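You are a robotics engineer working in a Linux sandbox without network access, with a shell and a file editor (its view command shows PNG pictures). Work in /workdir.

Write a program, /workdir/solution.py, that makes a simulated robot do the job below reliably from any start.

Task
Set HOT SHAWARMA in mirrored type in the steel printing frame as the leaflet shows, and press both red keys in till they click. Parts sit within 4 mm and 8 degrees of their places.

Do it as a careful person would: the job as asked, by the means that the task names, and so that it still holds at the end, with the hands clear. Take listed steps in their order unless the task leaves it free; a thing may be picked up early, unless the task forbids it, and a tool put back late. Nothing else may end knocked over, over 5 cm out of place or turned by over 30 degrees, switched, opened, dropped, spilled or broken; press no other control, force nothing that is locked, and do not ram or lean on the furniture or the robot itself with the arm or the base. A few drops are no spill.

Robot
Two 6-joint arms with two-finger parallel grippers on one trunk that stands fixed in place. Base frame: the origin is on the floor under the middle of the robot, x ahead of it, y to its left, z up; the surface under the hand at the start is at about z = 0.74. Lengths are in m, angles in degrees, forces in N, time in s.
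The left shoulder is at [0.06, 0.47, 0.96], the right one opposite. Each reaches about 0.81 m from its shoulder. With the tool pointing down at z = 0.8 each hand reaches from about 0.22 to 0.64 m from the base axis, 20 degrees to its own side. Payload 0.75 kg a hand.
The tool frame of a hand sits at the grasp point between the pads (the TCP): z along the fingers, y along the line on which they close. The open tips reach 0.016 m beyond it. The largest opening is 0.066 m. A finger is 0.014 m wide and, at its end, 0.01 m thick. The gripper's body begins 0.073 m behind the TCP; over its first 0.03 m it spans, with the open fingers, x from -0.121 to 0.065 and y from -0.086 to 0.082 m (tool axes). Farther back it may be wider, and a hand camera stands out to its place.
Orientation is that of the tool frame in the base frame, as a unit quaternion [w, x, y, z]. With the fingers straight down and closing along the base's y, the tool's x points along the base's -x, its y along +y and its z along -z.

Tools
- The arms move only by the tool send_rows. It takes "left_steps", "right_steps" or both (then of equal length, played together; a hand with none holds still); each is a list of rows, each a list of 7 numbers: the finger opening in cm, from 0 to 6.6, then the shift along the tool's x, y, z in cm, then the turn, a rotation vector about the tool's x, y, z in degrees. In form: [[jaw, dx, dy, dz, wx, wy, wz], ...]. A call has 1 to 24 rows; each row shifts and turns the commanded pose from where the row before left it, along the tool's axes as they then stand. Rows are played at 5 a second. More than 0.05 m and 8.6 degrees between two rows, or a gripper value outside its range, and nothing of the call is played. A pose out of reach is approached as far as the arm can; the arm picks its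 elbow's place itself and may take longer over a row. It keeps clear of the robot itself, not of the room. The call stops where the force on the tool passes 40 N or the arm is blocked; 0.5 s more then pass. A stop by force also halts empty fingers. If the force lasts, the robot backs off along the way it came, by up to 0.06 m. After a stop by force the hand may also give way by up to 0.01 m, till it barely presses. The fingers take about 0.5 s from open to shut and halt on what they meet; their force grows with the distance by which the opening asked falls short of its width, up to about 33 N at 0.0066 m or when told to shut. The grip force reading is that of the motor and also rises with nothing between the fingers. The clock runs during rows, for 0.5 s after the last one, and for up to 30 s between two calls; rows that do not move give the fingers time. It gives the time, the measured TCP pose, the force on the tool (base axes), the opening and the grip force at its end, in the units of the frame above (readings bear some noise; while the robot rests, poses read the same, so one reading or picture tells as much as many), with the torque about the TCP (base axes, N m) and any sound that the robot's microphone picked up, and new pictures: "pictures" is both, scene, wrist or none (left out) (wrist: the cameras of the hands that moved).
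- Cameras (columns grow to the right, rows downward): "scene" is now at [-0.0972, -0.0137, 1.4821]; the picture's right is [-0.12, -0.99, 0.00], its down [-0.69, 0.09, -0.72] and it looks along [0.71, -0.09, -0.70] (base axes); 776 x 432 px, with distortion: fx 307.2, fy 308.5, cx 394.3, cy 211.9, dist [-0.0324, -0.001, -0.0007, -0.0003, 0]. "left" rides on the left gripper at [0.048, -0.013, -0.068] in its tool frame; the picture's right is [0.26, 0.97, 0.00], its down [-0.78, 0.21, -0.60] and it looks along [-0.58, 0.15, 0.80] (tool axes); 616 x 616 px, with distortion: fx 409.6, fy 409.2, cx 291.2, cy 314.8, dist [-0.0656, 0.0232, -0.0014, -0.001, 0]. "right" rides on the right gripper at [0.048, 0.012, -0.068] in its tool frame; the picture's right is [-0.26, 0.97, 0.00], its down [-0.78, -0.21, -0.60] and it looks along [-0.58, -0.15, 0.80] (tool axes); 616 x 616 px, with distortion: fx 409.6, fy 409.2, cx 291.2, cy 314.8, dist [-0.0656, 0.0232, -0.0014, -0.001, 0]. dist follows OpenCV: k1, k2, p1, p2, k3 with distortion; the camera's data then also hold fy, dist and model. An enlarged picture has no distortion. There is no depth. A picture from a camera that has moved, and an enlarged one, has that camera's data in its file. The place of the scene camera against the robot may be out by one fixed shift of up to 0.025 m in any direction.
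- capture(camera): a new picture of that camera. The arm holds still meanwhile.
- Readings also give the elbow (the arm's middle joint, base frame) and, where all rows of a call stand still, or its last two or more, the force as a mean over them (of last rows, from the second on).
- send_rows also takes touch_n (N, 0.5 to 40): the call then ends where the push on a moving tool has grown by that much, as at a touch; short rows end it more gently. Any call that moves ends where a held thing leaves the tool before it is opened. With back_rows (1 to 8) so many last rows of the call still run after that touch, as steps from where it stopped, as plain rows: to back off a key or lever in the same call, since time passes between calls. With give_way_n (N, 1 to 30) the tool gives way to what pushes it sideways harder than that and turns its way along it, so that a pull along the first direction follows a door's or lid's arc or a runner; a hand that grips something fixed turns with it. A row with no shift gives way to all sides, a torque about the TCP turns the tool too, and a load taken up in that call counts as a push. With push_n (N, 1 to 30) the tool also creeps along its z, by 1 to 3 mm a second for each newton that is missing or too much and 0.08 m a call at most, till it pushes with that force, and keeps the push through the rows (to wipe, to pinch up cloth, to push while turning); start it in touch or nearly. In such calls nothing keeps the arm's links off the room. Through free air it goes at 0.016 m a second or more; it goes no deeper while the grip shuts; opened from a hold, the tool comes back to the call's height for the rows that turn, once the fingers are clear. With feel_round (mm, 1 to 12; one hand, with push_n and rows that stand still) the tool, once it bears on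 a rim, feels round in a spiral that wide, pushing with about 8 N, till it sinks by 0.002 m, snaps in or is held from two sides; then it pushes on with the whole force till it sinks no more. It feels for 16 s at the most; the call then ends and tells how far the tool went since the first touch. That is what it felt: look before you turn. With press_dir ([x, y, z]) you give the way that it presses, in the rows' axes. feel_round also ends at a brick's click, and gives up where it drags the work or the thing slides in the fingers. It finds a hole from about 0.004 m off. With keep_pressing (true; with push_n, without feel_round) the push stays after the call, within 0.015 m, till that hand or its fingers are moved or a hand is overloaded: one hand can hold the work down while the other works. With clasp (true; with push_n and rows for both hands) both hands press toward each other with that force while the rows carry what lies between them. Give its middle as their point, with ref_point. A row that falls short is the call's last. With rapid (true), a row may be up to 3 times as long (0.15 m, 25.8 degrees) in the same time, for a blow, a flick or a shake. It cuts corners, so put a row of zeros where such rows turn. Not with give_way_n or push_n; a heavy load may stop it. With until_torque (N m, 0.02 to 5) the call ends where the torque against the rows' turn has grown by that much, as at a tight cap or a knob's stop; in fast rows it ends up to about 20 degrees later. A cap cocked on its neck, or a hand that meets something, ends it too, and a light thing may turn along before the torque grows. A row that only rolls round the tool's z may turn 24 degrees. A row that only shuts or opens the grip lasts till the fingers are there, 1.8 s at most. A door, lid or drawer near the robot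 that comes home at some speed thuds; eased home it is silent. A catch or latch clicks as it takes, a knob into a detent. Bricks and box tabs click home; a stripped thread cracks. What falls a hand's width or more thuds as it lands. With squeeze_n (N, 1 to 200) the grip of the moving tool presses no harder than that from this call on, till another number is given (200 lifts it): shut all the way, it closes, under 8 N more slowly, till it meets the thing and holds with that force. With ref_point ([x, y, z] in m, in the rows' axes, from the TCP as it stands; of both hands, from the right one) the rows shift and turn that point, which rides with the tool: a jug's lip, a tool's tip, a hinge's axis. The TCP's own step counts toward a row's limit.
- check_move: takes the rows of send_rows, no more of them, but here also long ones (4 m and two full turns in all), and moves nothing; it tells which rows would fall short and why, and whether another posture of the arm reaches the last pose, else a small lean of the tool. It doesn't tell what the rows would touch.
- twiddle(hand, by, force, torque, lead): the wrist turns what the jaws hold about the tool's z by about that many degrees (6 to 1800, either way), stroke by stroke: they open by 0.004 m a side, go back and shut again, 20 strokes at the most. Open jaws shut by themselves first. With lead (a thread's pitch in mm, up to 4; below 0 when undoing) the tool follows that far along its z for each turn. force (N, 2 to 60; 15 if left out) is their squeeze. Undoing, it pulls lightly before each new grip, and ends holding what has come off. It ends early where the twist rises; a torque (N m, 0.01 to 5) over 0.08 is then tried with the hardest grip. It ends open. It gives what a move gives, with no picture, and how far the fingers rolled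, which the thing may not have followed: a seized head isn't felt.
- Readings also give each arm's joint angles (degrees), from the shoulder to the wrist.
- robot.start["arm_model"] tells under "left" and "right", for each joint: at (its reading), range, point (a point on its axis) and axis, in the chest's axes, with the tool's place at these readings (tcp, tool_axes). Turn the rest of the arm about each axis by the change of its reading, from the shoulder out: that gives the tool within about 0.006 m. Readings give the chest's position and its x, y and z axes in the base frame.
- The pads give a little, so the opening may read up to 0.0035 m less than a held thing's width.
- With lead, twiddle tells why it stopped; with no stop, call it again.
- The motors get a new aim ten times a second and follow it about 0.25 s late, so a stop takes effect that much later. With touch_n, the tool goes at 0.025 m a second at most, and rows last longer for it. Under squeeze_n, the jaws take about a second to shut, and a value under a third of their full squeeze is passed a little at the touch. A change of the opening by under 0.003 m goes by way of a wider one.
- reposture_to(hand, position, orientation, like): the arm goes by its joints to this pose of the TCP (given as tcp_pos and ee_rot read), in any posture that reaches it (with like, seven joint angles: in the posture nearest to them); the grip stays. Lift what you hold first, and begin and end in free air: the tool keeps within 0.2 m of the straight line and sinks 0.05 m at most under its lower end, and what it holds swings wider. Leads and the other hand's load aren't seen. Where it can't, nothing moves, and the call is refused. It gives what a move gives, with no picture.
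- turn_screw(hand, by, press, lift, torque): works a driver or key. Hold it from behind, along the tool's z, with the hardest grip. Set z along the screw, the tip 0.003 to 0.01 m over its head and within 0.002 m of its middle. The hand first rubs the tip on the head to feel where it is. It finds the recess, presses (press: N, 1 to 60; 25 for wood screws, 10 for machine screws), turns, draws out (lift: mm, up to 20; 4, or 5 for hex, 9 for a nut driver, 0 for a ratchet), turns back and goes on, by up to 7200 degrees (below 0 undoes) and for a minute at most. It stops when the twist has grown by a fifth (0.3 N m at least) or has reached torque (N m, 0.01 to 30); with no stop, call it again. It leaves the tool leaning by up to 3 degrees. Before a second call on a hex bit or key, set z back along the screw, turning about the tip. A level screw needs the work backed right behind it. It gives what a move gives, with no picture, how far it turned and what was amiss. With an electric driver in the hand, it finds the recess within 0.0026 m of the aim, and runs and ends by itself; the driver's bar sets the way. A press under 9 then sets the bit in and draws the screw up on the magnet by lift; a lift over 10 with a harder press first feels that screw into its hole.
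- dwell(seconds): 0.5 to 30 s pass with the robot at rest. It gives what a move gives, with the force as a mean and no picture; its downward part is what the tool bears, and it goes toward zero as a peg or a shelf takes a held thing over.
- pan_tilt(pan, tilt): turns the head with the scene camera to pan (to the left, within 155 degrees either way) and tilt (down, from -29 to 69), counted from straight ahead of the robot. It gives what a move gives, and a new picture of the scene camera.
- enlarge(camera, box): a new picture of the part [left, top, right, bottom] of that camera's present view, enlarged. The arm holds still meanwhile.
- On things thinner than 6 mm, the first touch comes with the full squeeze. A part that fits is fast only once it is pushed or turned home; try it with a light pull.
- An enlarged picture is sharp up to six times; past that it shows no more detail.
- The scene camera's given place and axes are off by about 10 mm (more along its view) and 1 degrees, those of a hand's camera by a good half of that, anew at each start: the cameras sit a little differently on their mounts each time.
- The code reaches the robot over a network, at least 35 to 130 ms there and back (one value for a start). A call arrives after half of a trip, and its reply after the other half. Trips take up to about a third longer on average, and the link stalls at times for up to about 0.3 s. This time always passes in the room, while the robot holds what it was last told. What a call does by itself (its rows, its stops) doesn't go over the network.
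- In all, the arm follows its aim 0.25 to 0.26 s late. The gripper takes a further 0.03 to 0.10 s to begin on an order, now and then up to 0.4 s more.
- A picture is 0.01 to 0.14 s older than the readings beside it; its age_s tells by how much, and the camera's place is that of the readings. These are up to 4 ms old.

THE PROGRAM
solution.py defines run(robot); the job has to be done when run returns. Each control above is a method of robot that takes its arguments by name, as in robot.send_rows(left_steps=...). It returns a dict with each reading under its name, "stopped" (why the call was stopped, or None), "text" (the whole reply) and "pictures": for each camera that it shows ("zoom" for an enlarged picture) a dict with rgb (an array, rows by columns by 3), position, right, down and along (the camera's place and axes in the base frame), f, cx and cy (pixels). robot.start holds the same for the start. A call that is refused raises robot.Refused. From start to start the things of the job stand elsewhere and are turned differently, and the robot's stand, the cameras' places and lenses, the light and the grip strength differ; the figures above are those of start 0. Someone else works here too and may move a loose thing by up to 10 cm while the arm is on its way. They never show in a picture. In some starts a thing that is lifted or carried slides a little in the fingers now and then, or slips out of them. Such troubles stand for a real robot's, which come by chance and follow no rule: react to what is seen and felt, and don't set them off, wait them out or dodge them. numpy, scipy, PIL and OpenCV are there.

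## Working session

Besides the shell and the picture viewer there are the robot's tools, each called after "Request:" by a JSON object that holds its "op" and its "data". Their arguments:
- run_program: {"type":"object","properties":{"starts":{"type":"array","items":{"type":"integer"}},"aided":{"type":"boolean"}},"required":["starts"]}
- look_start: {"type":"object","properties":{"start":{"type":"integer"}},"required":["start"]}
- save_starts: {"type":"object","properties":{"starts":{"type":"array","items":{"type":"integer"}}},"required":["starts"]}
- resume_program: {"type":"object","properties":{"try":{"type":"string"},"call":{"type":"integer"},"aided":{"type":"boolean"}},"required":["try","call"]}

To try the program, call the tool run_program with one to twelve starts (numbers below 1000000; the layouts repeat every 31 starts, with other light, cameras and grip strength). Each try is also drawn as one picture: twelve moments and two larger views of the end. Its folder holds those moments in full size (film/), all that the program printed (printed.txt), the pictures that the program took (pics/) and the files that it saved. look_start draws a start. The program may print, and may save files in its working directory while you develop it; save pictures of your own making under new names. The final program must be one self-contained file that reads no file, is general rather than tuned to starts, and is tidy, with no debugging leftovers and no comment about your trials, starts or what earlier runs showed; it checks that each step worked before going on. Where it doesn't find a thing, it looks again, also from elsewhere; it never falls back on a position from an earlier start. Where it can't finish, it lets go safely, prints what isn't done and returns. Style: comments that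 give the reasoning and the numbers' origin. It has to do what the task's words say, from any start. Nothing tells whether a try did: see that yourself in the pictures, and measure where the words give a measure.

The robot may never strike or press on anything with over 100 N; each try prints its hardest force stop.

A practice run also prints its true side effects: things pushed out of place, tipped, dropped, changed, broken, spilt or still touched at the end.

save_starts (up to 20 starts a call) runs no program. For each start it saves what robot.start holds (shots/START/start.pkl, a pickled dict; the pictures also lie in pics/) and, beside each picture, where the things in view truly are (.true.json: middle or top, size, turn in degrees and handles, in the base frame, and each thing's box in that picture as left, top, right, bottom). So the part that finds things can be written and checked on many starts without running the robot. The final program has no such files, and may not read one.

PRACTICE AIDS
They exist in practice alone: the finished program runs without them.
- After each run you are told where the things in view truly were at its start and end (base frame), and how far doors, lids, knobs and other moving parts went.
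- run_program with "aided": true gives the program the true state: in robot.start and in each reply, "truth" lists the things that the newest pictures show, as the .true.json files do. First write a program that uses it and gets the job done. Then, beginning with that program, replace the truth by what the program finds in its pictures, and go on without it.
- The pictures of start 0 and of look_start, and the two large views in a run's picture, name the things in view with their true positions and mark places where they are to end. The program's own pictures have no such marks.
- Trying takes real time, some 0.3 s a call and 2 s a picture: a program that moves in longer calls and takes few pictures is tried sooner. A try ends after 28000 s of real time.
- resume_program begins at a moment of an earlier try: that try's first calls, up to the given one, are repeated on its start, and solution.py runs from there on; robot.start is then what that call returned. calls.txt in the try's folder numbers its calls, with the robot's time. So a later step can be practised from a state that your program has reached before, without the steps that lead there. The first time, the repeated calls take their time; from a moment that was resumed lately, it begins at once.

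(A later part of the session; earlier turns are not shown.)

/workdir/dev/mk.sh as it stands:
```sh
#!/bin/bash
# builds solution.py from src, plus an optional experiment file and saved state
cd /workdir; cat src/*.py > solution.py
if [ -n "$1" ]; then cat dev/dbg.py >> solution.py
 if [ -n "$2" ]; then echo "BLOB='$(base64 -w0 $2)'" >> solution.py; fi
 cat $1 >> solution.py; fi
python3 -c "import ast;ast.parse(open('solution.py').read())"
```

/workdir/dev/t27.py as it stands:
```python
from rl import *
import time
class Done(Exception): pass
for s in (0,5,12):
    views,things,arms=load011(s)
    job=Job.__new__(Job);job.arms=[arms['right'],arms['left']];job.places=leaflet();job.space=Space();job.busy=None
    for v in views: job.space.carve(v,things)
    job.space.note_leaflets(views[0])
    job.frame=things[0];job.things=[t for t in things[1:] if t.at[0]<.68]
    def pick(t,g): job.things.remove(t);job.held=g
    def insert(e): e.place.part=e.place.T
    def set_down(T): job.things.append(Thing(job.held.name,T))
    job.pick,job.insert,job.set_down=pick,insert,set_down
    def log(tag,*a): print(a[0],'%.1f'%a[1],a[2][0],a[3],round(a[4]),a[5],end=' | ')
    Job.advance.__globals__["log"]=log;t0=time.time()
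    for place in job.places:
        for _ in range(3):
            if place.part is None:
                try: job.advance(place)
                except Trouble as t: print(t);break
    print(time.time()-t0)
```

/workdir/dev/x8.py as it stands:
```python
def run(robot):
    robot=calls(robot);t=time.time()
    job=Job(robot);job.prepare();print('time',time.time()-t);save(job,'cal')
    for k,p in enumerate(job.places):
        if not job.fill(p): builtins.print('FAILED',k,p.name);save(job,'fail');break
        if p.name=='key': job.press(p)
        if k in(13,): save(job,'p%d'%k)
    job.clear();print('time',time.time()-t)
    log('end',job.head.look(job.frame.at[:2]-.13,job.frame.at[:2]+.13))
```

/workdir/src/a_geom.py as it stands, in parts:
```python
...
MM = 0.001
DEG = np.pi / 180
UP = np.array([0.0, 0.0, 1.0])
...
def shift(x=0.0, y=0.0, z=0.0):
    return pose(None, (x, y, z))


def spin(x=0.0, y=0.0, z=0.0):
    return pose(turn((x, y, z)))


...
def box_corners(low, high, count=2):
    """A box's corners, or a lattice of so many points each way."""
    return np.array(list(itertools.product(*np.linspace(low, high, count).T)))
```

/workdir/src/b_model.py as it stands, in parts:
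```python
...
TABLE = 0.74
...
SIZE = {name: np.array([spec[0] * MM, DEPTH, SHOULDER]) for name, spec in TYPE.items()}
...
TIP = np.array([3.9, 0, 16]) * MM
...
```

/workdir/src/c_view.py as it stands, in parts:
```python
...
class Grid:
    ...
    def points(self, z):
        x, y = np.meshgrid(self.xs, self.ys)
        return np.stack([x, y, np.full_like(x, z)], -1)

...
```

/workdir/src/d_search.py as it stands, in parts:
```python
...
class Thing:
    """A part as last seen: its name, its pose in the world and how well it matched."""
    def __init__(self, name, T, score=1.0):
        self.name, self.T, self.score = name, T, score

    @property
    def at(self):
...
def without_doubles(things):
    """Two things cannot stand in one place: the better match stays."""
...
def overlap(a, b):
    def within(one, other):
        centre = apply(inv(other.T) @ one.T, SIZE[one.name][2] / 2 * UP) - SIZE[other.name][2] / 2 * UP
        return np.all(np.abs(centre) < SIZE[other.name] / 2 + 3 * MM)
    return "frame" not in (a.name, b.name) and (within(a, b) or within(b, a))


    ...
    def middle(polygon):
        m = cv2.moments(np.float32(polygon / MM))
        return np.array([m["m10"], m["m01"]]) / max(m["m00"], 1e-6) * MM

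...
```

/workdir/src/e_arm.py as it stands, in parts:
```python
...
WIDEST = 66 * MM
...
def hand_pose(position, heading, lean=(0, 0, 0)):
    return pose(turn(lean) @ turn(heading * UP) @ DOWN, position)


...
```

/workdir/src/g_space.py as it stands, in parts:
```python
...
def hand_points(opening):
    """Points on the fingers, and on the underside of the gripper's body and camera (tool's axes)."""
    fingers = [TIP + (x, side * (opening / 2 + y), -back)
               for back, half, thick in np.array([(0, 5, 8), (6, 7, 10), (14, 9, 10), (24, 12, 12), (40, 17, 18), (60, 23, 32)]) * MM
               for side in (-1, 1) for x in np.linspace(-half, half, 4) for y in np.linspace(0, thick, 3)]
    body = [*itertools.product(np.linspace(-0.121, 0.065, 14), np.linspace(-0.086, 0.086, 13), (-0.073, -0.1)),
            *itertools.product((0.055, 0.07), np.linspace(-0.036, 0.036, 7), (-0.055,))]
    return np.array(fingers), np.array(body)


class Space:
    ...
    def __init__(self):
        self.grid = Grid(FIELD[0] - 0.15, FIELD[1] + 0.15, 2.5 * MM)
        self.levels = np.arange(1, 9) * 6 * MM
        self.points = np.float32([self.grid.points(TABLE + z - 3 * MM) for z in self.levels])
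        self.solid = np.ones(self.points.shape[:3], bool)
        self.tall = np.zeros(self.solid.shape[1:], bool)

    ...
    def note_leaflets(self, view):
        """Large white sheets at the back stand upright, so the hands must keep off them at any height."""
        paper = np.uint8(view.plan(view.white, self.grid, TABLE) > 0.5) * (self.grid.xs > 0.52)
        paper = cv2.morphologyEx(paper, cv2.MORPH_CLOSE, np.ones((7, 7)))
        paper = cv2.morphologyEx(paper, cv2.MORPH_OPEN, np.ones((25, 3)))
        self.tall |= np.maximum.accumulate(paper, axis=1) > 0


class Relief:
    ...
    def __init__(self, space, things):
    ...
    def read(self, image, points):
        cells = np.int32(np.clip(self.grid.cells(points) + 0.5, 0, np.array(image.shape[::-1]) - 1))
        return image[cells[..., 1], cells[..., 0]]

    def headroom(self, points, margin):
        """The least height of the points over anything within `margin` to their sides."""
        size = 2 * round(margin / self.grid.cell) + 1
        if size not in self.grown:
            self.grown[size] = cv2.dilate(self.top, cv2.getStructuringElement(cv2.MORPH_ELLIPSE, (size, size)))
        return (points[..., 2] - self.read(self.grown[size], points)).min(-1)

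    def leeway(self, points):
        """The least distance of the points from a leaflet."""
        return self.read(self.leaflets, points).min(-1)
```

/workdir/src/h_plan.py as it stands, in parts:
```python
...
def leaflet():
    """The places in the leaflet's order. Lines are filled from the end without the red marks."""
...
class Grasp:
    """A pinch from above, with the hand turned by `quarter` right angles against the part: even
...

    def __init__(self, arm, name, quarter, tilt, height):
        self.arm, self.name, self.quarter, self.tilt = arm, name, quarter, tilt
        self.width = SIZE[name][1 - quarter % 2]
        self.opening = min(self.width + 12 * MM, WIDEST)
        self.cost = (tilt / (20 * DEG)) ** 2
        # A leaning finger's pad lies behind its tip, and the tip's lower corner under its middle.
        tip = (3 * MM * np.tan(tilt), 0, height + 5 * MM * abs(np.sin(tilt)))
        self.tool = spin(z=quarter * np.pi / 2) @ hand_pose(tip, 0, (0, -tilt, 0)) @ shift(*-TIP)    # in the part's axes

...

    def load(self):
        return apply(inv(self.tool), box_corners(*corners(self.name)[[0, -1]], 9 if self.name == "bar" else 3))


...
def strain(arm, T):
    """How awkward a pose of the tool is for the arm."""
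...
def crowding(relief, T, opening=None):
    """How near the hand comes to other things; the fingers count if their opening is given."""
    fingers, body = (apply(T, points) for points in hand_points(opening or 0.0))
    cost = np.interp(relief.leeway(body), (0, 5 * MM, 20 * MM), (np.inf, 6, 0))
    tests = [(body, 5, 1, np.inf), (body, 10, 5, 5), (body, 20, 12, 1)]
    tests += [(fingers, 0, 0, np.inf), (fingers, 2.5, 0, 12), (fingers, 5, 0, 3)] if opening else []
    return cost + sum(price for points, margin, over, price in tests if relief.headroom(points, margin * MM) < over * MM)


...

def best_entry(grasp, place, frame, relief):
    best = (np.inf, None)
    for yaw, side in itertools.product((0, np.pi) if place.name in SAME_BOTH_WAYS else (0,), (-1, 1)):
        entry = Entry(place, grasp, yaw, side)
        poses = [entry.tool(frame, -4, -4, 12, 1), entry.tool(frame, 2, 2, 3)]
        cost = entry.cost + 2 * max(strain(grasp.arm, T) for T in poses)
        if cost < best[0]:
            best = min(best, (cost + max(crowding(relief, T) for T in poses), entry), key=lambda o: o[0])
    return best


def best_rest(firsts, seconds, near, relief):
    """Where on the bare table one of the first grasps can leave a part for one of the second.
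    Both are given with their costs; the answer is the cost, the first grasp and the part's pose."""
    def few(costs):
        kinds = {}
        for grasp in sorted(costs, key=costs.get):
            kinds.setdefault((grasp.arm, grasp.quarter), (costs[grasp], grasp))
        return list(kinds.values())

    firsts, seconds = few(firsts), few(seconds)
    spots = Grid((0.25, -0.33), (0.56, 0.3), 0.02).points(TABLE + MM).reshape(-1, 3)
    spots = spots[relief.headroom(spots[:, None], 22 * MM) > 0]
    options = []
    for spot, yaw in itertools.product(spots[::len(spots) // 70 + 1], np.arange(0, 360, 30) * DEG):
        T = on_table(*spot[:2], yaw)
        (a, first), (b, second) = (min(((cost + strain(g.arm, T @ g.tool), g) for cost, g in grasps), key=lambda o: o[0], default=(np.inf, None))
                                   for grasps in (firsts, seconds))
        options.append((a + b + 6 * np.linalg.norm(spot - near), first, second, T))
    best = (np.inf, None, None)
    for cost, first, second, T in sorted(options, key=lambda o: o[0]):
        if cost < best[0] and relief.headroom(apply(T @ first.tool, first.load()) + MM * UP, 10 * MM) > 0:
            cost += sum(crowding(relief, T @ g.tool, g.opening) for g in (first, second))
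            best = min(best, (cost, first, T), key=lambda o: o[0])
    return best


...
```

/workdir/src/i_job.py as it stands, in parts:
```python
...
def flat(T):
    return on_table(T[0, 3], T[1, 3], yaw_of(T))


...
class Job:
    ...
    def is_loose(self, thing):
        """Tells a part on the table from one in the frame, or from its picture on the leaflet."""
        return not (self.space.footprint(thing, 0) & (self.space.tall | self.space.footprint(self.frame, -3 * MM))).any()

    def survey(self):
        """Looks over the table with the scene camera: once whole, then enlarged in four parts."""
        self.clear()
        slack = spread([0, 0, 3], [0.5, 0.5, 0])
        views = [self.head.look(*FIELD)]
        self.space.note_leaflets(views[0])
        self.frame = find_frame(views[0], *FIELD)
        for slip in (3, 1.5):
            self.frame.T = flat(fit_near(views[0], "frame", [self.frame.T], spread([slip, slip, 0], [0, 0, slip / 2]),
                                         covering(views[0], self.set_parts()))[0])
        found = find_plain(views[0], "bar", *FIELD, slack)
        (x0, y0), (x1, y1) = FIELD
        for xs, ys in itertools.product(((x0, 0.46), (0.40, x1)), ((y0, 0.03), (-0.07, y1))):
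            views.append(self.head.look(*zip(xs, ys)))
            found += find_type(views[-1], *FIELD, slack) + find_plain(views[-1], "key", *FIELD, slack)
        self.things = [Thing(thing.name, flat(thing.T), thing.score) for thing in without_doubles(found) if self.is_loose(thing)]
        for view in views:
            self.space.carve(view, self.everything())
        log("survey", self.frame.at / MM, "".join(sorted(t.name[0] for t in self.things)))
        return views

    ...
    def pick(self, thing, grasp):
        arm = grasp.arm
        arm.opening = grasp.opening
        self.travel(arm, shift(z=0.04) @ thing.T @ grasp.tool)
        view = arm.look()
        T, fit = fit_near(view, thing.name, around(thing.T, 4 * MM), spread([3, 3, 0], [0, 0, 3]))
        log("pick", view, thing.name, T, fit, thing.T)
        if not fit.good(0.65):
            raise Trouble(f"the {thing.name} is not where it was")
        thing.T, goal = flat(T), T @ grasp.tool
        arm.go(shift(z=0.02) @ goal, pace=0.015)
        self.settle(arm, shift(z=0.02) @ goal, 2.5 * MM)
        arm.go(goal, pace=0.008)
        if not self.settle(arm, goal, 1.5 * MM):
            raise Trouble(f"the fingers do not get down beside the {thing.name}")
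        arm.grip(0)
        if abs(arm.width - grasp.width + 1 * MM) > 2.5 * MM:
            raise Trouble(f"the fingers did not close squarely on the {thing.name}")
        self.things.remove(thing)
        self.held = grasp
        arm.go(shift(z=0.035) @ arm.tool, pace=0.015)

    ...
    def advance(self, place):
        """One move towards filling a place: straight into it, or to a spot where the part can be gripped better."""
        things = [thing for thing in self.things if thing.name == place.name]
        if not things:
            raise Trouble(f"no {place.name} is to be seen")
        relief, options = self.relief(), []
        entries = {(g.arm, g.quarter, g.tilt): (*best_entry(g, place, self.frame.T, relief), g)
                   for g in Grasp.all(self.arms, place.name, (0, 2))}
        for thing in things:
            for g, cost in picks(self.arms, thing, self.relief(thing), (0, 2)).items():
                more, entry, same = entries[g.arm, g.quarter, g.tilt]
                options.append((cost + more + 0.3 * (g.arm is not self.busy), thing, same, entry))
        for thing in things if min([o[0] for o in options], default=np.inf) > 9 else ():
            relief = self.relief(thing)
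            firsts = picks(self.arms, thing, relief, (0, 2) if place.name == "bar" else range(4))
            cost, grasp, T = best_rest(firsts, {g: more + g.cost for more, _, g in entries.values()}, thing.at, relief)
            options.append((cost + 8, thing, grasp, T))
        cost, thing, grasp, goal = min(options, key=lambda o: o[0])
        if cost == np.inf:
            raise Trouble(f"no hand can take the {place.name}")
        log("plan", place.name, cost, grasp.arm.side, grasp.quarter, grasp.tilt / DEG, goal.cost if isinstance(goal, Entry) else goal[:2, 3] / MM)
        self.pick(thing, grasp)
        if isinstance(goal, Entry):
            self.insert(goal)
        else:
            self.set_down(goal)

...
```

```bash
cd /workdir; python3 - <<'E'
import re
def sub(f,a,b):
    s=open(f).read();assert s.count(a)==1,(f,a,s.count(a));open(f,'w').write(s.replace(a,b))
g='src/g_space.py'
sub(g,'''    """Points on the fingers, and on the underside of the gripper's body and camera (tool's axes)."""''','''    """Points on the fingers, and on the rest of the hand: the fingers' rail, the bracket
    behind it, the camera in front of it and the wrist (tool's axes)."""''')
sub(g,'''    body = [*itertools.product(np.linspace(-0.121, 0.065, 14), np.linspace(-0.086, 0.086, 13), (-0.073, -0.1)),
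            *itertools.product((0.055, 0.07), np.linspace(-0.036, 0.036, 7), (-0.055,))]
''','''    body = [*itertools.product(np.linspace(-0.038, 0.038, 6), np.linspace(-0.086, 0.086, 13), (-0.073, -0.11)),
            *itertools.product(np.linspace(-0.121, -0.05, 6), np.linspace(-0.034, 0.034, 6), (-0.073, -0.13)),
            *itertools.product((0.052, 0.07), np.linspace(-0.03, 0.03, 5), (-0.055,)),
            *box_corners((-0.04, -0.04, -0.24), (0.04, 0.04, -0.16))]
''')
sub(g,'''        """Large white sheets at the back stand upright, so the hands must keep off them at any height."""''','''        """A leaflet stands up at the back: a white sheet that hides the table to its far edge."""''')
sub(g,'''        self.tall |= np.maximum.accumulate(paper, axis=1) > 0
''','''        patches = cv2.connectedComponents(paper)[1]
        paper = np.isin(patches, patches[:, self.grid.xs > 0.82]) & (paper > 0)
        self.tall |= np.maximum.accumulate(paper, axis=1)
''')
sub(g,'''        """The least distance of the points from a leaflet."""
        return self.read(self.leaflets, points).min(-1)''','''        """The least distance of the points from a leaflet. It leans back by 25 to 30 degrees; 22 are counted on."""
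        return self.read(self.leaflets, points - (points[..., 2:] - TABLE) * (0.4, 0, 0)).min(-1)''')
sub(g,'''        return (points[..., 2] - self.read(self.grown[size], points)).min(-1)
''','''        return points[..., 2] - self.read(self.grown[size], points)
''')
sub(g,'''"""The least height of the points over anything within `margin` to their sides."""''','''"""The height of each point over anything within `margin` to its sides."""''')
h='src/h_plan.py'
s=open(h).read()
a=s.index('    def __init__(self, arm, name, quarter, tilt, height):');b=s.index('    def load(self):')
s=s[:a]+'''    def __init__(self, arm, name, quarter, tilt, aside=0, tight=False):
        """Where room is short, the pinch is moved `aside` along the part, or made `tight`: narrow and high."""
        self.arm, self.name, self.quarter, self.tilt = arm, name, quarter, tilt
        self.kind = (arm.side, quarter, aside, tight)
        self.width = SIZE[name][1 - quarter % 2]
        self.opening = min(self.width + (6 if tight else 12) * MM, WIDEST)
        self.cost = (tilt / (20 * DEG)) ** 2 + 1.5 * abs(aside) + 3 * tight
        # At 10 mm a block sinks almost to the bed before the fingertips meet the rim.
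        height = ((2.5, 5) if name == "bar" else (10, 13.5))[tight] * MM
        # A leaning finger's pad lies behind its tip, and the tip's lower corner under its middle.
        tip = (aside * min(SIZE[name][quarter % 2] / 4, 25 * MM) + 3 * MM * np.tan(tilt), 0, height + 5 * MM * abs(np.sin(tilt)))
        self.tool = spin(z=quarter * np.pi / 2) @ hand_pose(tip, 0, (0, -tilt, 0)) @ shift(*-TIP)    # in the part's axes

    @classmethod
    def all(cls, arms, name, any_way=False):
        """The grasps that can set a part in the frame, or else any that can lift it."""
        quarters = range(0, 4, 1 if any_way and name != "bar" else 2)
        kinds = list(itertools.product((0, -1, 1), (False, True))) if any_way else [()]
        return [cls(arm, name, quarter, tilt * DEG, *kind)
                for arm, quarter, tilt, kind in itertools.product(arms, quarters, range(-15, 46, 5), kinds)]

'''+s[b:]
a=s.index('    tests = [(body, 5, 1');b=s.index('def best_entry')
s=s[:a]+'''    cost += sum(price for margin, over, price in ((5, 1, np.inf), (10, 5, 5), (20, 12, 1))
                if relief.headroom(body, margin * MM).min() < over * MM)
    # Clutter is mostly lower than the map has it, so the fingers may feel their way down at its edge.
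    for margin, price in ((0, 12), (2.5, 8), (5, 3)) if opening else ():
        share = np.mean(relief.headroom(fingers, margin * MM) < 0)
        cost += np.inf if margin == 0 and share > 0.15 else price * (share > 0) * (1 + 10 * share)
    return cost


def picks(grasps, thing, relief):
    """Those of the grasps that can take a thing from where it is, with their costs."""
    costs = {g: g.cost + strain(g.arm, thing.T @ g.tool) + 6 * thing.failed.count(g.kind) for g in grasps}
    costs = {g: cost + crowding(relief, thing.T @ g.tool, g.opening) for g, cost in costs.items() if cost < np.inf}
    return {g: cost for g, cost in costs.items() if cost < np.inf}


'''+s[b:]
s=s.replace("spots[relief.headroom(spots[:, None], 22 * MM) > 0]","spots[relief.headroom(spots, 22 * MM) > 0]")
s=s.replace("first.load()) + MM * UP, 10 * MM) > 0","first.load()) + MM * UP, 10 * MM).min() > 0")
open(h,'w').write(s)
sub('src/d_search.py','''        self.name, self.T, self.score = name, T, score
''','''        self.name, self.T, self.score = name, T, score
        self.failed = []    # kinds of grasp that did not work where it stands
''')
j='src/i_job.py'
s=open(j).read()
a=s.index('        entries = {(g.arm');b=s.index('        cost, thing, grasp, goal = min(')
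s=s[:a]+'''        entries = {g: best_entry(g, place, self.frame.T, relief) for g in Grasp.all(self.arms, place.name)}
        for thing in things:
            options += [(cost + entries[g][0] + 0.3 * (g.arm is not self.busy), thing, g, entries[g][1])
                        for g, cost in picks(entries, thing, self.relief(thing)).items()]
        for thing in things if min([o[0] for o in options], default=np.inf) > 9 else ():
            relief = self.relief(thing)
            firsts = picks(Grasp.all(self.arms, place.name, any_way=True), thing, relief)
            cost, grasp, T = best_rest(firsts, {g: more + g.cost for g, (more, _) in entries.items()}, thing.at, relief)
            options.append((cost + 8, thing, grasp, T))
'''+s[b:]
s=s.replace('''grasp.arm.side, grasp.quarter, grasp.tilt / DEG, goal.cost''','''grasp.kind, grasp.tilt / DEG, goal.cost''')
s=s.replace('''        thing.T, goal = flat(T), T @ grasp.tool
''','''        thing.T, goal = flat(T), T @ grasp.tool
        thing.failed.append(grasp.kind)
''')
s=s.replace('''        self.things = [Thing(thing.name, flat(thing.T), thing.score) for thing in without_doubles(found) if self.is_loose(thing)]
''','''        before, self.things = self.things, [Thing(t.name, flat(t.T), t.score) for t in without_doubles(found) if self.is_loose(t)]
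        for old, new in itertools.product(before, self.things):
            if overlap(old, new):
                new.failed = old.failed
''')
open(j,'w').write(s)
E
cd dev; sed -i "s/print(a\[0\],'%.1f'%a\[1\],a\[2\]\[0\],a\[3\],round(a\[4\]),a\[5\],end=' | ')/print(a[0],'%.1f'%a[1],a[2][0][0],*map(int,a[2][1:]),round(a[3]),a[4],end=' | ')/" t27.py; python3 t27.py
```

```text
bar 0.3 r 0 0 0 0 0.0 | spit 0.4 r 0 0 0 5 0.0 | H 0.3 r 0 0 0 0 0.0 | O 0.3 r 0 0 0 0 0.0 | T 0.3 r 2 0 0 0 0.0 | spit 2.7 l 0 0 0 30 0.0 | S 1.8 r 0 0 0 20 0.0 | H 8.8 r 0 0 0 45 0.0 | A 0.3 r 2 0 0 0 0.0 | W 0.4 r 2 0 0 5 0.0 | A 2.3 r 0 0 0 -15 0.0 | R 13.8 l 1 1 1 -15 [310.  10.] | R 0.3 r 2 0 0 0 0.0 | M 0.9 r 2 0 0 0 0.0 | A 3.1 l 0 0 0 30 0.0 | key 0.3 r 2 0 0 0 0.0 | key 1.3 l 0 0 0 20 0.0 | 3.6993212699890137
bar 1.1 r 0 0 0 15 0.0 | spit 0.7 l 2 0 0 5 0.0 | H 0.6 l 2 0 0 10 0.0 | O 0.3 l 0 0 0 0 0.0 | T 0.3 l 0 0 0 0 0.0 | spit 5.7 r 2 0 0 30 0.0 | S 0.3 r 0 0 0 0 0.0 | H 1.4 r 0 0 0 5 0.0 | A 0.8 r 2 0 0 5 0.0 | W 2.0 r 0 0 0 -10 0.0 | A 5.4 l 2 0 0 25 0.0 | R 8.7 r 2 0 0 10 3.0 | M 0.3 l 0 0 0 0 0.0 | A 8.2 l 1 0 0 0 [430. 290.] | A 0.3 l 0 0 0 0 0.0 | key 0.5 l 0 0 0 -5 0.0 | key 1.9 l 2 0 0 20 0.0 | 3.6283180713653564
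bar 1.1 r 0 0 0 -15 0.0 | spit 0.3 l 0 0 0 0 0.0 | H 1.5 l 2 0 0 20 0.0 | O 0.3 l 2 0 0 0 0.0 | T 9.0 r 2 0 0 10 3.0 | spit 0.8 r 2 0 0 -10 0.0 | S 7.0 r 2 0 0 35 0.0 | H 7.8 r 0 0 0 25 0.0 | A 0.8 l 2 0 0 10 0.0 | W 13.5 r 3 0 0 25 [250. -30.] | W 1.3 l 2 0 0 0 0.0 | A 3.2 l 2 0 0 30 0.0 | R 0.4 l 2 0 0 5 0.0 | M 0.5 l 2 0 0 5 0.0 | A 4.3 r 0 0 0 30 0.0 | key 9.9 l 1 0 0 -5 [550. 250.] | key 1.2 l 0 0 0 15 0.0 | key 10.3 l 3 0 0 -10 [290. 250.] | key 1.0 l 0 0 0 15 0.0 | 5.050172805786133
```

```bash
cd /workdir; dev/mk.sh dev/x8.py
```

```text
(no output)
```

Request:
{"op": "run_program", "data": {"starts": [0,1,5,12], "aided": true}}

```text
start 0: the program ran to its end; ended at 968 s after 634 calls; force stops 0; side effects: none; picture: runs/017_start0/film.png
truly, at the start (base frame, m): steel printing frame middle [0.322, -0.143, 0.749], turned -89.0 degrees; yellow spacing bar middle [0.321, -0.339, 0.746], turned -40.0 degrees; spit picture block middle [0.553, -0.226, 0.752], turned 56.0 degrees; letter h block middle [0.538, 0.095, 0.752], turned -126.0 degrees; letter o block middle [0.447, -0.146, 0.752], turned -126.0 degrees; letter t block middle [0.442, -0.281, 0.752], turned -179.0 degrees; spit picture block middle [0.471, 0.011, 0.752], turned -67.0 degrees; letter s block middle [0.592, -0.15, 0.752], turned 66.0 degrees; letter h block middle [0.484, -0.271, 0.752], turned -40.0 degrees; letter a block middle [0.534, 0.013, 0.752], turned -38.0 degrees; letter w block middle [0.512, -0.152, 0.752], turned 170.0 degrees; letter a block middle [0.536, -0.355, 0.752], turned 150.0 degrees; letter r block middle [0.353, 0.122, 0.752], turned -141.0 degrees; letter m block middle [0.359, 0.012, 0.752], turned 150.0 degrees; letter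 a block middle [0.249, 0.106, 0.752], turned -42.0 degrees; red locking key middle [0.453, 0.074, 0.75], turned -168.0 degrees
truly, at the end (base frame, m): steel printing frame middle [0.323, -0.143, 0.749], turned -89.0 degrees; yellow spacing bar middle [0.323, -0.143, 0.752], turned -89.0 degrees; spit picture block middle [0.347, -0.204, 0.758], turned 91.0 degrees; letter h block middle [0.3, -0.207, 0.758], turned -89.0 degrees; letter o block middle [0.346, -0.149, 0.758], turned -89.0 degrees; letter t block middle [0.346, -0.132, 0.758], turned -89.0 degrees; spit picture block middle [0.346, -0.097, 0.758], turned -89.0 degrees; letter s block middle [0.3, -0.224, 0.758], turned 91.0 degrees; letter h block middle [0.346, -0.167, 0.758], turned -89.0 degrees; letter a block middle [0.299, -0.08, 0.763], turned -89.0 degrees; letter w block middle [0.3, -0.165, 0.758], turned -89.0 degrees; letter a block middle [0.3, -0.188, 0.758], turned -89.0 degrees; letter r block middle [0.3, -0.123, 0.758], turned -89.0 degrees; letter m block middle [0.301, -0.102, 0.763], turned -89.0 degrees; letter a block middle [0.3, -0.141, 0.758], turned -89.0 degrees; red locking key middle [0.298, -0.061, 0.756], turned 91.0 degrees

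start 1: the program ran to its end; ended at 479 s after 199 calls; force stops 0; side effects: none; picture: runs/017_start1/film.png
truly, at the start (base frame, m): steel printing frame middle [0.324, -0.026, 0.749], turned -89.0 degrees; yellow spacing bar middle [0.352, -0.187, 0.746], turned 15.0 degrees; spit picture block middle [0.483, 0.144, 0.752], turned 68.0 degrees; letter h block middle [0.562, -0.23, 0.752], turned 47.0 degrees; letter o block middle [0.592, -0.01, 0.752], turned -59.0 degrees; letter t block middle [0.495, -0.166, 0.752], turned -5.0 degrees; spit picture block middle [0.283, 0.162, 0.752], turned -156.0 degrees; letter s block middle [0.424, 0.112, 0.752], turned -2.0 degrees; letter h block middle [0.538, 0.008, 0.752], turned -47.0 degrees; letter a block middle [0.566, 0.131, 0.752], turned -140.0 degrees; letter w block middle [0.414, -0.042, 0.752], turned 176.0 degrees; letter a block middle [0.57, -0.138, 0.752], turned -145.0 degrees; letter r block middle [0.632, 0.175, 0.752], turned -175.0 degrees; letter m block middle [0.475, 0.022, 0.752], turned -89.0 degrees; letter a block middle [0.373, 0.175, 0.752], turned 71.0 degrees; red locking key middle [0.416, 0.043, 0.75], turned -31.0 degrees
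truly, at the end (base frame, m): steel printing frame middle [0.324, -0.026, 0.749], turned -89.0 degrees; yellow spacing bar middle [0.324, -0.026, 0.752], turned 91.0 degrees; spit picture block middle [0.349, -0.087, 0.758], turned 91.0 degrees; letter h block middle [0.348, -0.05, 0.758], turned 91.0 degrees; letter o block middle [0.592, -0.01, 0.752], turned -59.0 degrees; letter t block middle [0.495, -0.166, 0.752], turned -5.0 degrees; spit picture block middle [0.283, 0.162, 0.752], turned -156.0 degrees; letter s block middle [0.424, 0.112, 0.752], turned -2.0 degrees; letter h block middle [0.538, 0.008, 0.752], turned -47.0 degrees; letter a block middle [0.566, 0.131, 0.752], turned -140.0 degrees; letter w block middle [0.414, -0.042, 0.752], turned 176.0 degrees; letter a block middle [0.57, -0.138, 0.752], turned -145.0 degrees; letter r block middle [0.632, 0.175, 0.752], turned -175.0 degrees; letter m block middle [0.475, 0.022, 0.752], turned -89.0 degrees; letter a block middle [0.373, 0.175, 0.752], turned 71.0 degrees; red locking key middle [0.416, 0.043, 0.75], turned -31.0 degrees
FAILED 3 O

start 5: the program ran to its end; ended at 1303 s after 780 calls; force stops 0; side effects: none; picture: runs/017_start5/film.png
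truly, at the start (base frame, m): steel printing frame middle [0.324, 0.061, 0.749], turned -90.0 degrees; yellow spacing bar middle [0.343, -0.103, 0.746], turned -4.0 degrees; spit picture block middle [0.578, -0.004, 0.752], turned -146.0 degrees; letter h block middle [0.584, 0.228, 0.752], turned 129.0 degrees; letter o block middle [0.52, 0.207, 0.752], turned 56.0 degrees; letter t block middle [0.417, 0.067, 0.752], turned -61.0 degrees; spit picture block middle [0.299, 0.228, 0.752], turned -80.0 degrees; letter s block middle [0.385, -0.19, 0.752], turned 106.0 degrees; letter h block middle [0.243, -0.176, 0.752], turned 99.0 degrees; letter a block middle [0.565, 0.065, 0.752], turned 101.0 degrees; letter w block middle [0.325, -0.186, 0.752], turned 69.0 degrees; letter a block middle [0.476, -0.135, 0.752], turned -9.0 degrees; letter r block middle [0.524, -0.184, 0.752], turned 179.0 degrees; letter m block middle [0.451, 0.128, 0.752], turned -167.0 degrees; letter a block middle [0.456, 0.311, 0.752], turned -174.0 degrees; red locking key middle [0.472, 0.079, 0.75], turned -98.0 degrees
truly, at the end (base frame, m): steel printing frame middle [0.325, 0.061, 0.749], turned -90.0 degrees; yellow spacing bar middle [0.324, 0.06, 0.752], turned -90.0 degrees; spit picture block middle [0.348, 0.11, 0.758], turned -90.0 degrees; letter h block middle [0.348, 0.036, 0.758], turned 90.0 degrees; letter o block middle [0.348, 0.054, 0.758], turned -90.0 degrees; letter t block middle [0.348, 0.071, 0.758], turned -90.0 degrees; spit picture block middle [0.348, -0.001, 0.758], turned 90.0 degrees; letter s block middle [0.301, -0.02, 0.758], turned 90.0 degrees; letter h block middle [0.301, -0.003, 0.758], turned 90.0 degrees; letter a block middle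 [0.301, 0.124, 0.758], turned -90.0 degrees; letter w block middle [0.301, 0.039, 0.758], turned -90.0 degrees; letter a block middle [0.301, 0.016, 0.758], turned -90.0 degrees; letter r block middle [0.301, 0.081, 0.758], turned -90.0 degrees; letter m block middle [0.301, 0.102, 0.758], turned -90.0 degrees; letter a block middle [0.301, 0.063, 0.758], turned -90.0 degrees; red locking key middle [0.25, 0.048, 0.75], turned 180.0 degrees
FAILED 14 key

start 12: the program ran to its end; ended at 917 s after 549 calls; force stops 0; side effects: none; picture: runs/017_start12/film.png
truly, at the start (base frame, m): steel printing frame middle [0.346, 0.037, 0.749], turned 113.0 degrees; yellow spacing bar middle [0.398, -0.158, 0.746], turned -20.0 degrees; spit picture block middle [0.545, -0.212, 0.752], turned 79.0 degrees; letter h block middle [0.604, -0.242, 0.752], turned -167.0 degrees; letter o block middle [0.463, 0.24, 0.752], turned -48.0 degrees; letter t block middle [0.533, -0.081, 0.752], turned -126.0 degrees; spit picture block middle [0.387, 0.209, 0.752], turned -40.0 degrees; letter s block middle [0.454, -0.24, 0.752], turned 110.0 degrees; letter h block middle [0.6, 0.171, 0.752], turned -40.0 degrees; letter a block middle [0.574, 0.075, 0.752], turned 112.0 degrees; letter w block middle [0.628, -0.176, 0.752], turned 106.0 degrees; letter a block middle [0.604, -0.082, 0.752], turned 9.0 degrees; letter r block middle [0.469, 0.129, 0.752], turned 107.0 degrees; letter m block middle [0.378, 0.273, 0.752], turned -89.0 degrees; letter a block middle [0.525, 0.13, 0.752], turned 98.0 degrees; red locking key middle [0.232, 0.258, 0.75], turned -138.0 degrees
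truly, at the end (base frame, m): steel printing frame middle [0.346, 0.038, 0.749], turned 113.0 degrees; yellow spacing bar middle [0.346, 0.038, 0.752], turned 113.0 degrees; spit picture block middle [0.342, -0.014, 0.758], turned 113.0 degrees; letter h block middle [0.342, 0.106, 0.758], turned -67.0 degrees; letter o block middle [0.322, 0.034, 0.758], turned -67.0 degrees; letter t block middle [0.328, 0.019, 0.758], turned 113.0 degrees; spit picture block middle [0.3, 0.085, 0.758], turned -67.0 degrees; letter s block middle [0.336, 0.122, 0.758], turned -67.0 degrees; letter h block middle [0.314, 0.052, 0.758], turned -67.0 degrees; letter a block middle [0.368, 0.045, 0.758], turned 113.0 degrees; letter w block middle [0.359, 0.067, 0.758], turned 113.0 degrees; letter a block middle [0.392, -0.011, 0.758], turned 113.0 degrees; letter r block middle [0.375, 0.028, 0.758], turned 113.0 degrees; letter m block middle [0.383, 0.009, 0.758], turned 113.0 degrees; letter a block middle [0.35, 0.089, 0.758], turned 113.0 degrees; red locking key middle [0.399, -0.028, 0.756], turned 114.0 degrees
```

```bash
cd /workdir; cat runs/017_start0/log.txt | cut -c1-260
```

```text
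survey [ 311.2 -161.1  740. ] AAAEHHMNORSTWbkkss
survey [ 320.4 -146.1  740. ] AAAEHHMNORSTWbkkss
time 385.81581950187683
saved cal call 53
plan bar 0.3 ('right', 0, 0, False) 0.0 0.0
pick #1 bar 1.00/78 [ 0.9 -1.3 -0.2 -0.1 -0.   0. ]
held #2 bar 0.97/59 [-1.4 -0.1  0.1  0.1 -0.7 -0.3]
frame #2 frame 0.87/82 [-0.7  1.2 -0.4 -0.1 -0.   0.2]
steps [-5.2 -4.3 19.4] [-4.  -5.2 15.8] [-0.9 -6.7 15.4] [-1.  -6.9 12. ] [-1.   0.4  9.9] [-1.1  0.2  6.6] [-1.4  0.3  0.6]
frame #3 frame 0.68/138 [-0.7  0.2 -0.9 -0.2 -0.1  0.1]
placed #3 bar 0.97/71 [-1.7 -0.1  0.8 -0.2 -0.8  0. ]
plan spit 0.1 ('right', 0, 0, False) 5.0 0.0
pick #4 spit 0.92/341 [-0.2 -1.   0.5  0.  -0.1  0. ]
held #5 spit 0.85/312 [-0.   0.  -1.6  0.3 -0.3 -0. ]
frame #5 frame 0.84/106 [ 1.1 -0.3 -0.5  0.1  0.1  0.1]
steps [-4.3 -4.2 19.9] [-4.  -4.4 12.1] [-2.8  0.8 11.7] [-2.9  1.1  7.9] [-3.8  1.3  3.9] [0.7 1.4 3.7]
frame #6 frame 0.80/215 [-0.5 -0.1 -0.7  0.1  0.  -0.2]
placed #6 spit 0.88/190 [-0.8  0.2  1.1  0.2 -0.1 -0.2]
plan H 0.0 ('right', 0, 0, False) 0.0 0.0
pick #7 H 0.92/185 [-0.2 -0.4 -0.2 -0.  -0.  -0. ]
held #8 H 0.85/154 [-0.1 -0.1 -2.1  0.1 -2.   0.2]
frame #8 frame 0.79/115 [ 0.5 -0.  -1.1  0.1  0.1  0.1]
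steps [-3.3 -4.5 20. ] [-5.2 -4.6 12.7] [-3.7  1.  12.4] [-3.5  0.8  8.5] [-4.3  1.2  3.8] [0.  1.3 3.8]
frame #9 frame 0.77/171 [-0.2  0.2 -0.6  0.1  0.1 -0. ]
placed #9 H 0.96/80 [-0.5  0.5  1.  -0.2  1.6 -0.3]
plan O 0.0 ('right', 0, 0, False) 0.0 0.0
pick #10 O 0.98/191 [-0.5 -0.1 -0.1  0.   0.  -0.1]
held #11 O 0.86/145 [ 0.3 -0.   1.2  0.4  0.2 -0. ]
frame #11 frame 0.78/98 [ 0.2 -0.3 -0.4  0.   0.1  0.1]
steps [-3.7 -4.2 18.6] [-2.4 -2.4 11.6] [-2.9  1.  13.3] [-3.8  1.   9.7] [-4.7  1.1  4.6] [0.2 1.1 4.7]
frame #12 frame 0.81/155 [-0.3  0.  -0.7  0.2  0.1 -0.1]
placed #12 O 0.98/84 [-0.4 -0.   1.2 -0.2  1.1 -0. ]
plan T 0.0 ('right', 2, 0, False) 0.0 0.0
pick #13 T 0.99/149 [-0.7  0.6 -0.1 -0.   0.1  0. ]
held #14 T 0.91/107 [ 0.2  0.2 -0.3  0.  -0.5  0.1]
frame #14 frame 0.77/98 [ 0.2 -0.2 -0.5  0.   0.   0.1]
steps [-5.  -4.5 19. ] [-5.6 -5.5 13.1] [-6.   0.9 12.8] [-4.9  0.7  9.6] [-6.2  0.6  6.3] [0.6 0.9 6.6]
frame #15 frame 0.77/145 [ 0.2  0.1 -0.7  0.1  0.1 -0. ]
placed #15 T 0.98/48 [ 0.1 -0.6  1.4 -0.2 -0.5 -0.1]
plan spit 2.7 ('left', 0, 0, False) 30.0 0.0
pick #16 spit 0.70/341 [ 0.9  1.   0.5 -0.  -0.1  0. ]
held #17 spit 0.55/294 [-1.3 -0.1  1.5 -0.4 -2.3  0.3]
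frame #17 frame 0.88/94 [ 0.8 -0.1 -0.9  0.3  0.2 -0.3]
steps [-5.  -1.7 17.2] [-2.6 -3.5 14.9] [-2.8 -0.7 14. ] [-2.9  0.8 10.4] [-2.8  0.   6.2] [-1.2 -0.3  5.3]
frame #18 frame 0.89/128 [ 0.2 -0.2 -0.7  0.2  0.3  0.2]
placed #18 spit 0.59/190 [-2.3 -0.1  1.  -0.3 -1.7  0.1]
plan S 1.7 ('right', 0, 0, False) 20.0 0.0
pick #19 S 0.95/175 [-1.   0.6 -0.   0.1  0.  -0.7]
held #20 S 0.81/137 [-2.9 -0.  -1.1  0.2 -0.8  0.2]
frame #20 frame 0.70/144 [-2.3  0.8 -1.  -0.1  0.   0. ]
steps [-3.8 -4.5 20. ] [-4.4 -4.3 11.7] [-4.7 -0.2 11. ] [-5.1 -0.   7.3] [-3.7  0.1  4.4] [1.5 0.3 4. ]
frame #21 frame 0.76/131 [-0.3 -0.  -0.7 -0.1  0.1  0.2]
placed #21 S 0.94/72 [-1.5 -0.5  1.5 -0.1  0.8 -0.5]
plan H 8.4 ('right', 0, 0, False) 45.0 0.0
pick #22 H 0.77/153 [-1.3 -0.2  0.5  0.   0.  -0.2]
TROUBLE the fingers do not get down beside the H [534.5  83.3 772.3]
after trouble #23
survey [ 323.6 -146.4  740. ] AAAEHMNRWkk
plan H 10.4 ('left', 3, 0, False) 15.0 [310. -10.]
pick #24 H 0.95/196 [-0.1 -0.1 -0.   0.   0.  -0.1]
held #25 H 0.92/121 [ 0.   0.2 -1.  -2.   0.5  0.1]
plan H 0.3 ('right', 0, 0, False) 0.0 0.0
pick #26 H 0.99/185 [-1.5 -0.4 -0.3  0.   0.   0.2]
held #27 H 0.85/155 [-1.3 -0.3 -3.2 -0.3 -2.6 -0.2]
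frame #27 frame 0.84/155 [-0.7 -1.6 -0.6 -0.1  0.1  1.8]
steps [-3.  -5.2 18.8] [-4.8 -2.8 12.4] [-5.8 -0.1 11.7] [-5.3 -0.2  7.8] [-4.9 -0.   4.8] [ 0.6 -0.8  4.2]
frame #28 frame 0.87/166 [ 0.  -0.2 -0.6 -0.2  0.2 -0. ]
placed #28 H 0.99/80 [ 0.   0.3  1.4 -0.3  1.6  0.5]
plan A 0.0 ('right', 2, 0, False) 0.0 0.0
pick #29 A 0.97/182 [-0.4  0.5 -0.1 -0.   0.  -0. ]
held #30 A 0.82/149 [-0.5  0.3 -0.8  0.5  1.9 -0.2]
frame #30 frame 0.74/143 [ 0.1 -0.1 -0.6 -0.1  0.   0.1]
steps [-3.2 -3.4 18.6] [-4.8 -3.7 12.8] [-4.4  0.  10.7] [-4.8 -0.1  6.6] [-4.1  0.4  3.4] [0.6 0.3 3.8]
frame #31 frame 0.73/138 [-0.6  0.1 -0.8 -0.1  0.2 -0.1]
placed #31 A 0.88/75 [-0.   0.3  0.8  0.1 -0.6 -0.3]
plan W 0.1 ('right', 2, 0, False) 5.0 0.0
pick #32 W 0.98/221 [ 0.7  0.6 -0.   0.  -0.   0.3]
held #33 W 0.74/183 [ 0.2  0.   0.7 -0.1 -0.2 -0.1]
frame #33 frame 0.65/119 [ 1.3 -0.1 -0.4 -0.  -0.   0.2]
steps [-3.7 -4.1 18.6] [-4.4 -4.6 11.9] [-5.2 -0.1 12.3] [-4.4 -0.   8.6] [-4.4  0.1  6.1] [-0.1 -0.2  5.5]
frame #34 frame 0.71/126 [-1.2  0.  -0.8 -0.1  0.2 -0.1]
placed #34 W 0.95/104 [-0.6  0.6  0.8  0.  -0.  -0.3]
plan A 2.1 ('right', 0, 0, False) -15.0 0.0
pick #35 A 0.84/182 [ 0.2 -1.7 -0.5 -0.  -0.1  0.2]
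held #36 A 0.97/148 [ 0.8 -0.2  0.1  0.3  0.3  0.5]
frame #36 frame 0.81/54 [ 1.4 -1.2 -1.1  0.2 -0.1  0. ]
steps [-4.8 -3.8 18.6] [-4.4 -4.1 13. ] [-4.3  1.1 13.1] [-4.5  1.   9.2] [-3.9  0.2  5.8] [-0.5  0.7  7.5]
stuck #37
held #38 A 0.97/148 [ 0.   0.  -0.1  0.2  0.   0. ]
frame #38 frame 0.80/50 [ 0.2  0.1 -1.3  0.2 -0.1 -0. ]
steps [-4.  -4.9 18.5] [-4.9 -3.4 12.4] [-4.1  0.8 11. ] [-4.7  0.8  7.7] [-4.5  0.9  5.9] [-1.3  0.5  6.2]
frame #39 frame 0.78/77 [-0.1  0.3 -1.   0.  -0.1 -0.3]
placed #39 A 0.95/75 [-1.6 -0.1  1.1 -0.1  0.5  0.7]
plan R 13.3 ('left', 1, 1, True) -5.0 [290.  10.]
pick #40 R 0.97/198 [-0.2  0.4 -0.1 -0.1  0.1  0.5]
held #41 R 0.93/149 [-0.1  0.   1.  -0.  -0.3 -0.1]
plan R 0.3 ('right', 2, 0, False) 0.0 0.0
pick #42 R 0.98/187 [ 1.  -0.1 -0.1 -0.  -0.  -0. ]
held #43 R 0.83/139 [-1.1  0.1  1.2 -0.  -0.2  0.1]
frame #43 frame 0.75/91 [-1.7  0.8 -1.3 -0.1  0.1  0.3]
steps [-6.3 -4.  18.8] [-7.6 -2.2 13.4] [-6.8  0.1 12.1] [-6.4 -0.1  7.5] [-5.9  0.4  5.2] [-0.1 -0.9  5.1]
frame #44 frame 0.66/119 [-1.4  0.5 -0.2  0.   0.2 -0.2]
placed #44 R 0.99/82 [ 0.8 -0.2  1.5  0.2 -1.2  0.1]
plan M 0.5 ('right', 2, 0, False) 0.0 0.0
pick #45 M 0.93/219 [ 0.1  1.5  0.1  0.   0.  -0.3]
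held #46 M 0.81/180 [-0.8  0.   0.6 -0.1 -0.1 -0.3]
frame #46 frame 0.81/27 [ 1.5 -0.5 -1.7 -0.  -0.1 -0. ]
steps [-3.6 -4.  19.5] [-4.  -3.8 11.6] [-4.3 -0.4 11.2] [-5.5 -0.2  7.4] [-5.4  0.2  5.3] [-0.5 -0.   5.2]
frame #47 frame 0.79/103 [-0.1  0.  -0.9 -0.1  0.  -0. ]
placed #47 M 0.92/106 [-0.   0.4  1.5  0.2 -0.3 -0. ]
plan A 2.9 ('left', 0, 0, False) 30.0 0.0
pick #48 A 0.94/194 [ 0.7  0.5  0.4 -0.  -0.1 -0.1]
held #49 A 0.49/141 [-1.6  0.3  0.4  0.3 -1.5 -0.3]
frame #49 frame 0.76/111 [ 1.   0.6 -0.9  0.1  0.   0.2]
steps [-3.7 -4.5 18.1] [-3.7 -2.4 13.6] [-1.7  0.1 12.3] [-1.4  0.   9.3] [-1.4  0.4  6.7] [2.6 0.5 7.6]
stuck #50
held #51 A 0.44/141 [-0.9  0.4  0.9  0.4 -3.8 -0. ]
frame #51 frame 0.79/111 [ 0.3 -0.6 -0.5  0.1 -0.1 -0. ]
steps [-3.9 -3.8 17.4] [-4.1 -3.1 12.9] [-3.8  0.8 12.4] [-3.1  0.4  8.5] [-3.5  0.8  7.3]
frame #52 frame 0.86/109 [ 0.4 -0.1 -1.  -0.2 -0.  -0.2]
placed #52 A 0.85/75 [-4.3  0.6 -0.1 -0.1  0.4  0.2]
saved p13 call 409
plan key 0.3 ('right', 0, 0, False) 0.0 0.0
pick #53 key 0.95/76 [-0.2  0.9 -0.6  0.   0.   1. ]
held #54 key 1.00/54 [-1.2 -0.3 -0.6 -0.1  0.4 -0.4]
frame #54 frame 0.91/54 [-0.4 -0.9 -0.6 -0.1  0.1 -0.1]
steps [-5.5 -3.6 17.5] [-0.9 -3.1 18.1] [-1.4 -4.  14.8] [-1.   1.9 14.6] [-1.8  2.2 11.9]
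stuck #55
held #56 key 1.00/54 [-0.4  0.1  0.   0.4  1.4  0.6]
frame #56 frame 0.97/63 [-0.3  0.5 -0.5 -0.1  0.2  0.3]
steps [-6.3 -4.8 18.4] [-0.8 -2.  16.4] [-0.5 -2.3 12.6] [-0.4  1.7 13.3] [-1.7  3.7 12. ]
stuck #57
held #58 key 1.00/54 [ 0.3 -0.1 -0.1 -0.2 -0.9 -0.7]
frame #58 frame 0.92/66 [-0.  -0.  -0.8 -0.2  0.1  0. ]
steps [-6.5 -4.9 19. ] [-0.3 -3.6 16.7] [-0.6 -3.5 13.6] [-0.2  2.6 14. ] [-1.1  3.  12.1]
stuck #59
TROUBLE the key does not go into its place [338.6 -61.4 808.2]
survey [ 323.5 -146.5  740. ] ENk
held #60 key 1.00/54 [-0.2  0.   0.2 -0.   0.3  0.2]
plan key 0.0 ('right', 0, 0, False) 0.0 0.0
pick #61 key 0.96/76 [-1.  -0.6 -1.3  0.1  0.  -0. ]
held #62 key 1.00/49 [ 0.8 -0.1 -0.7  0.2  0.2 -0.2]
frame #62 frame 0.98/61 [-0.1 -2.8 -0.7 -0.1  0.1  1.5]
steps [-5.8 -3.9 16.9] [-1.2 -2.3 17.5] [-1.2 -2.8 13.1] [-0.8  2.  13.6] [-2.3  3.8 12.3]
stuck #63
held #64 key 1.00/48 [ 0.2 -0.1 -0.2 -0.2 -0.2 -0.3]
frame #64 frame 0.90/63 [-0.1  0.4 -1.1 -0.1  0.1  0.1]
steps [-5.4 -5.1 17.2] [-0.5 -4.5 17.9] [-0.5 -3.3 14. ] [-0.9  1.9 13.6] [-2.2  1.8 11.8]
stuck #65
held #66 key 1.00/49 [-0.1  0.  -0.  -0.1  0.3 -0.2]
frame #66 frame 0.97/64 [-0.1  0.  -0.7 -0.1  0.1  0. ]
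steps [-5.3 -4.6 17.1] [-1.1 -3.  17.7] [-1.2 -3.  13.4] [-1.1  2.9 13.6] [-2.6  3.4 11.9]
stuck #67
TROUBLE the key does not go into its place [339.2 -60.3 809.4]
survey [ 323.  -146.2  740. ] ENk
held #68 key 1.00/49 [-0.3  0.   0.2 -0.   0.3  0.3]
plan key 0.0 ('right', 0, 0, False) 0.0 0.0
pick #69 key 0.97/76 [-0.1 -0.2 -1.3  0.   0.   0.2]
held #70 key 1.00/54 [-0.8 -0.3 -1.4 -0.1  0.1 -0.2]
frame #70 frame 0.98/54 [-0.2 -1.8 -0.8 -0.3  0.1 -0.7]
steps [-6.  -3.1 17.4] [-0.9 -5.4 17.3] [-0.6 -5.  13.9] [-0.9  1.8 13.5] [-1.   0.6  9.7] [-1.6 -0.3  3.3]
frame #71 frame 0.80/97 [ 0.3  0.2 -0.6  0.1  0.  -0.1]
placed #71 key 0.58/76 [7.6 0.6 2.8 0.7 2.9 0.3]
press 2 [ 1.4 -0.4  1.9] [-0.3 -0.8  2.9]
press -2 [ 1.1 -0.1  1.1] [-1.9 -4.5  4.5] ['heard: snap']
press -6 [1.4 0.  0.9] [-3.8 -7.5  9.7]
press -10 [1.6 0.2 0.8] [ -7.2 -11.9  16.8]
press -15 [1.7 0.4 0.8] [ -6.7 -11.7  21.9]
press -20 [1.8 0.5 0.7] [ -6.3 -11.3  28. ]
press -25 [2.3 0.8 0.6] [ -9.8 -17.2  32.5]
frame #72 frame 0.88/96 [-0.5 -0.1 -1.3  0.1  0.1  0. ]
placed #72 key 0.45/76 [ 5.8  0.1  1.9  0.1 -0.8  0.2]
plan key 1.2 ('left', 0, 0, False) 15.0 0.0
pick #73 key 1.00/76 [ 0.4  0.7 -0.5 -0.  -0.   0.4]
held #74 key 0.98/48 [-0.3  0.1  1.8  0.1 -0.1  0.3]
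frame #74 frame 0.76/103 [ 0.6  0.7 -1.7 -0.3  0.2 -0. ]
steps [-8.  -5.  17.3] [-0.4 -2.9 17.3] [-0.  -2.7 16.8]
stuck #75
held #76 key 1.00/48 [-0.  -0.   0.  -0.   0.1 -0. ]
frame #76 frame 0.73/101 [-0.3  0.  -2.  -0.3  0.3  0.1]
steps [-9.2 -3.5 17.5] [ 0.4 -1.6 17.5] [-0.5 -1.7 11.7] [ 1.2  0.3 12.2] [ 1.5  0.6 12.6]
stuck #77
held #78 key 1.00/48 [ 0.3 -0.  -0.1  0.  -0.4 -0.1]
frame #78 frame 0.71/105 [ 0.4  0.2 -1.9 -0.3  0.3  0. ]
steps [-8.  -5.5 20.5] [-1.6 -3.  13.5] [-1.  -2.5 12.1] [-0.2 -2.3 11.9] [ 0.3 -1.  12.1]
stuck #79
TROUBLE the key does not go into its place [292.6 -67.7 801.5]
survey [ 323.6 -146.6  740. ] EN
held #80 key 0.83/48 [ 0.4 -0.1 -1.1 -0.2 -0.4  0.1]
plan key 0.3 ('right', 2, 0, False) 0.0 0.0
pick #81 key 0.93/76 [ 0.2  0.1 -0.6 -0.1 -0.1 -0. ]
held #82 key 0.98/54 [ 1.1  0.   0.1  0.3  1.  -0. ]
frame #82 frame 0.00/19 [ 0.  0.  0. -0.  0.  0.]
steps [-7.2 -4.9 17.5] [-0.2 -4.3 17.1] [ 0.1 -5.3 11.9] [-0.4 -4.3 10.9] [-2.  -4.4  6.3] [-1.9 -4.1  3.3]
frame #83 frame 0.85/55 [-0.7 -2.3 -0.9 -0.2  0.   1.4]
placed #83 key 0.47/76 [-1.2 -0.4  3.1  0.5  1.   0.4]
press 2 [-1.  -0.7  1.2] [ 0.3 -1.6  4.2] ['heard: snap']
press -2 [-0.9 -0.7  1.2] [-3.4 -7.5  8.9]
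press -6 [-0.6 -0.5  1.1] [ -4.1 -10.4  13.2]
press -10 [-0.6 -0.3  1. ] [ -5.6 -12.   20.3]
press -15 [-0.4 -0.1  1.2] [ -9.5 -17.6  27.9]
press -20 [-0.2  0.3  1.1] [ -9.4 -19.8  33.2]
frame #84 frame 0.92/52 [ 0.2  0.1 -1.  -0.3 -0.  -0. ]
placed #84 key 0.52/64 [-9.1 -1.5  1.9 -2.2 -0.8  0.5]
time 1551.2280051708221
end #85
```

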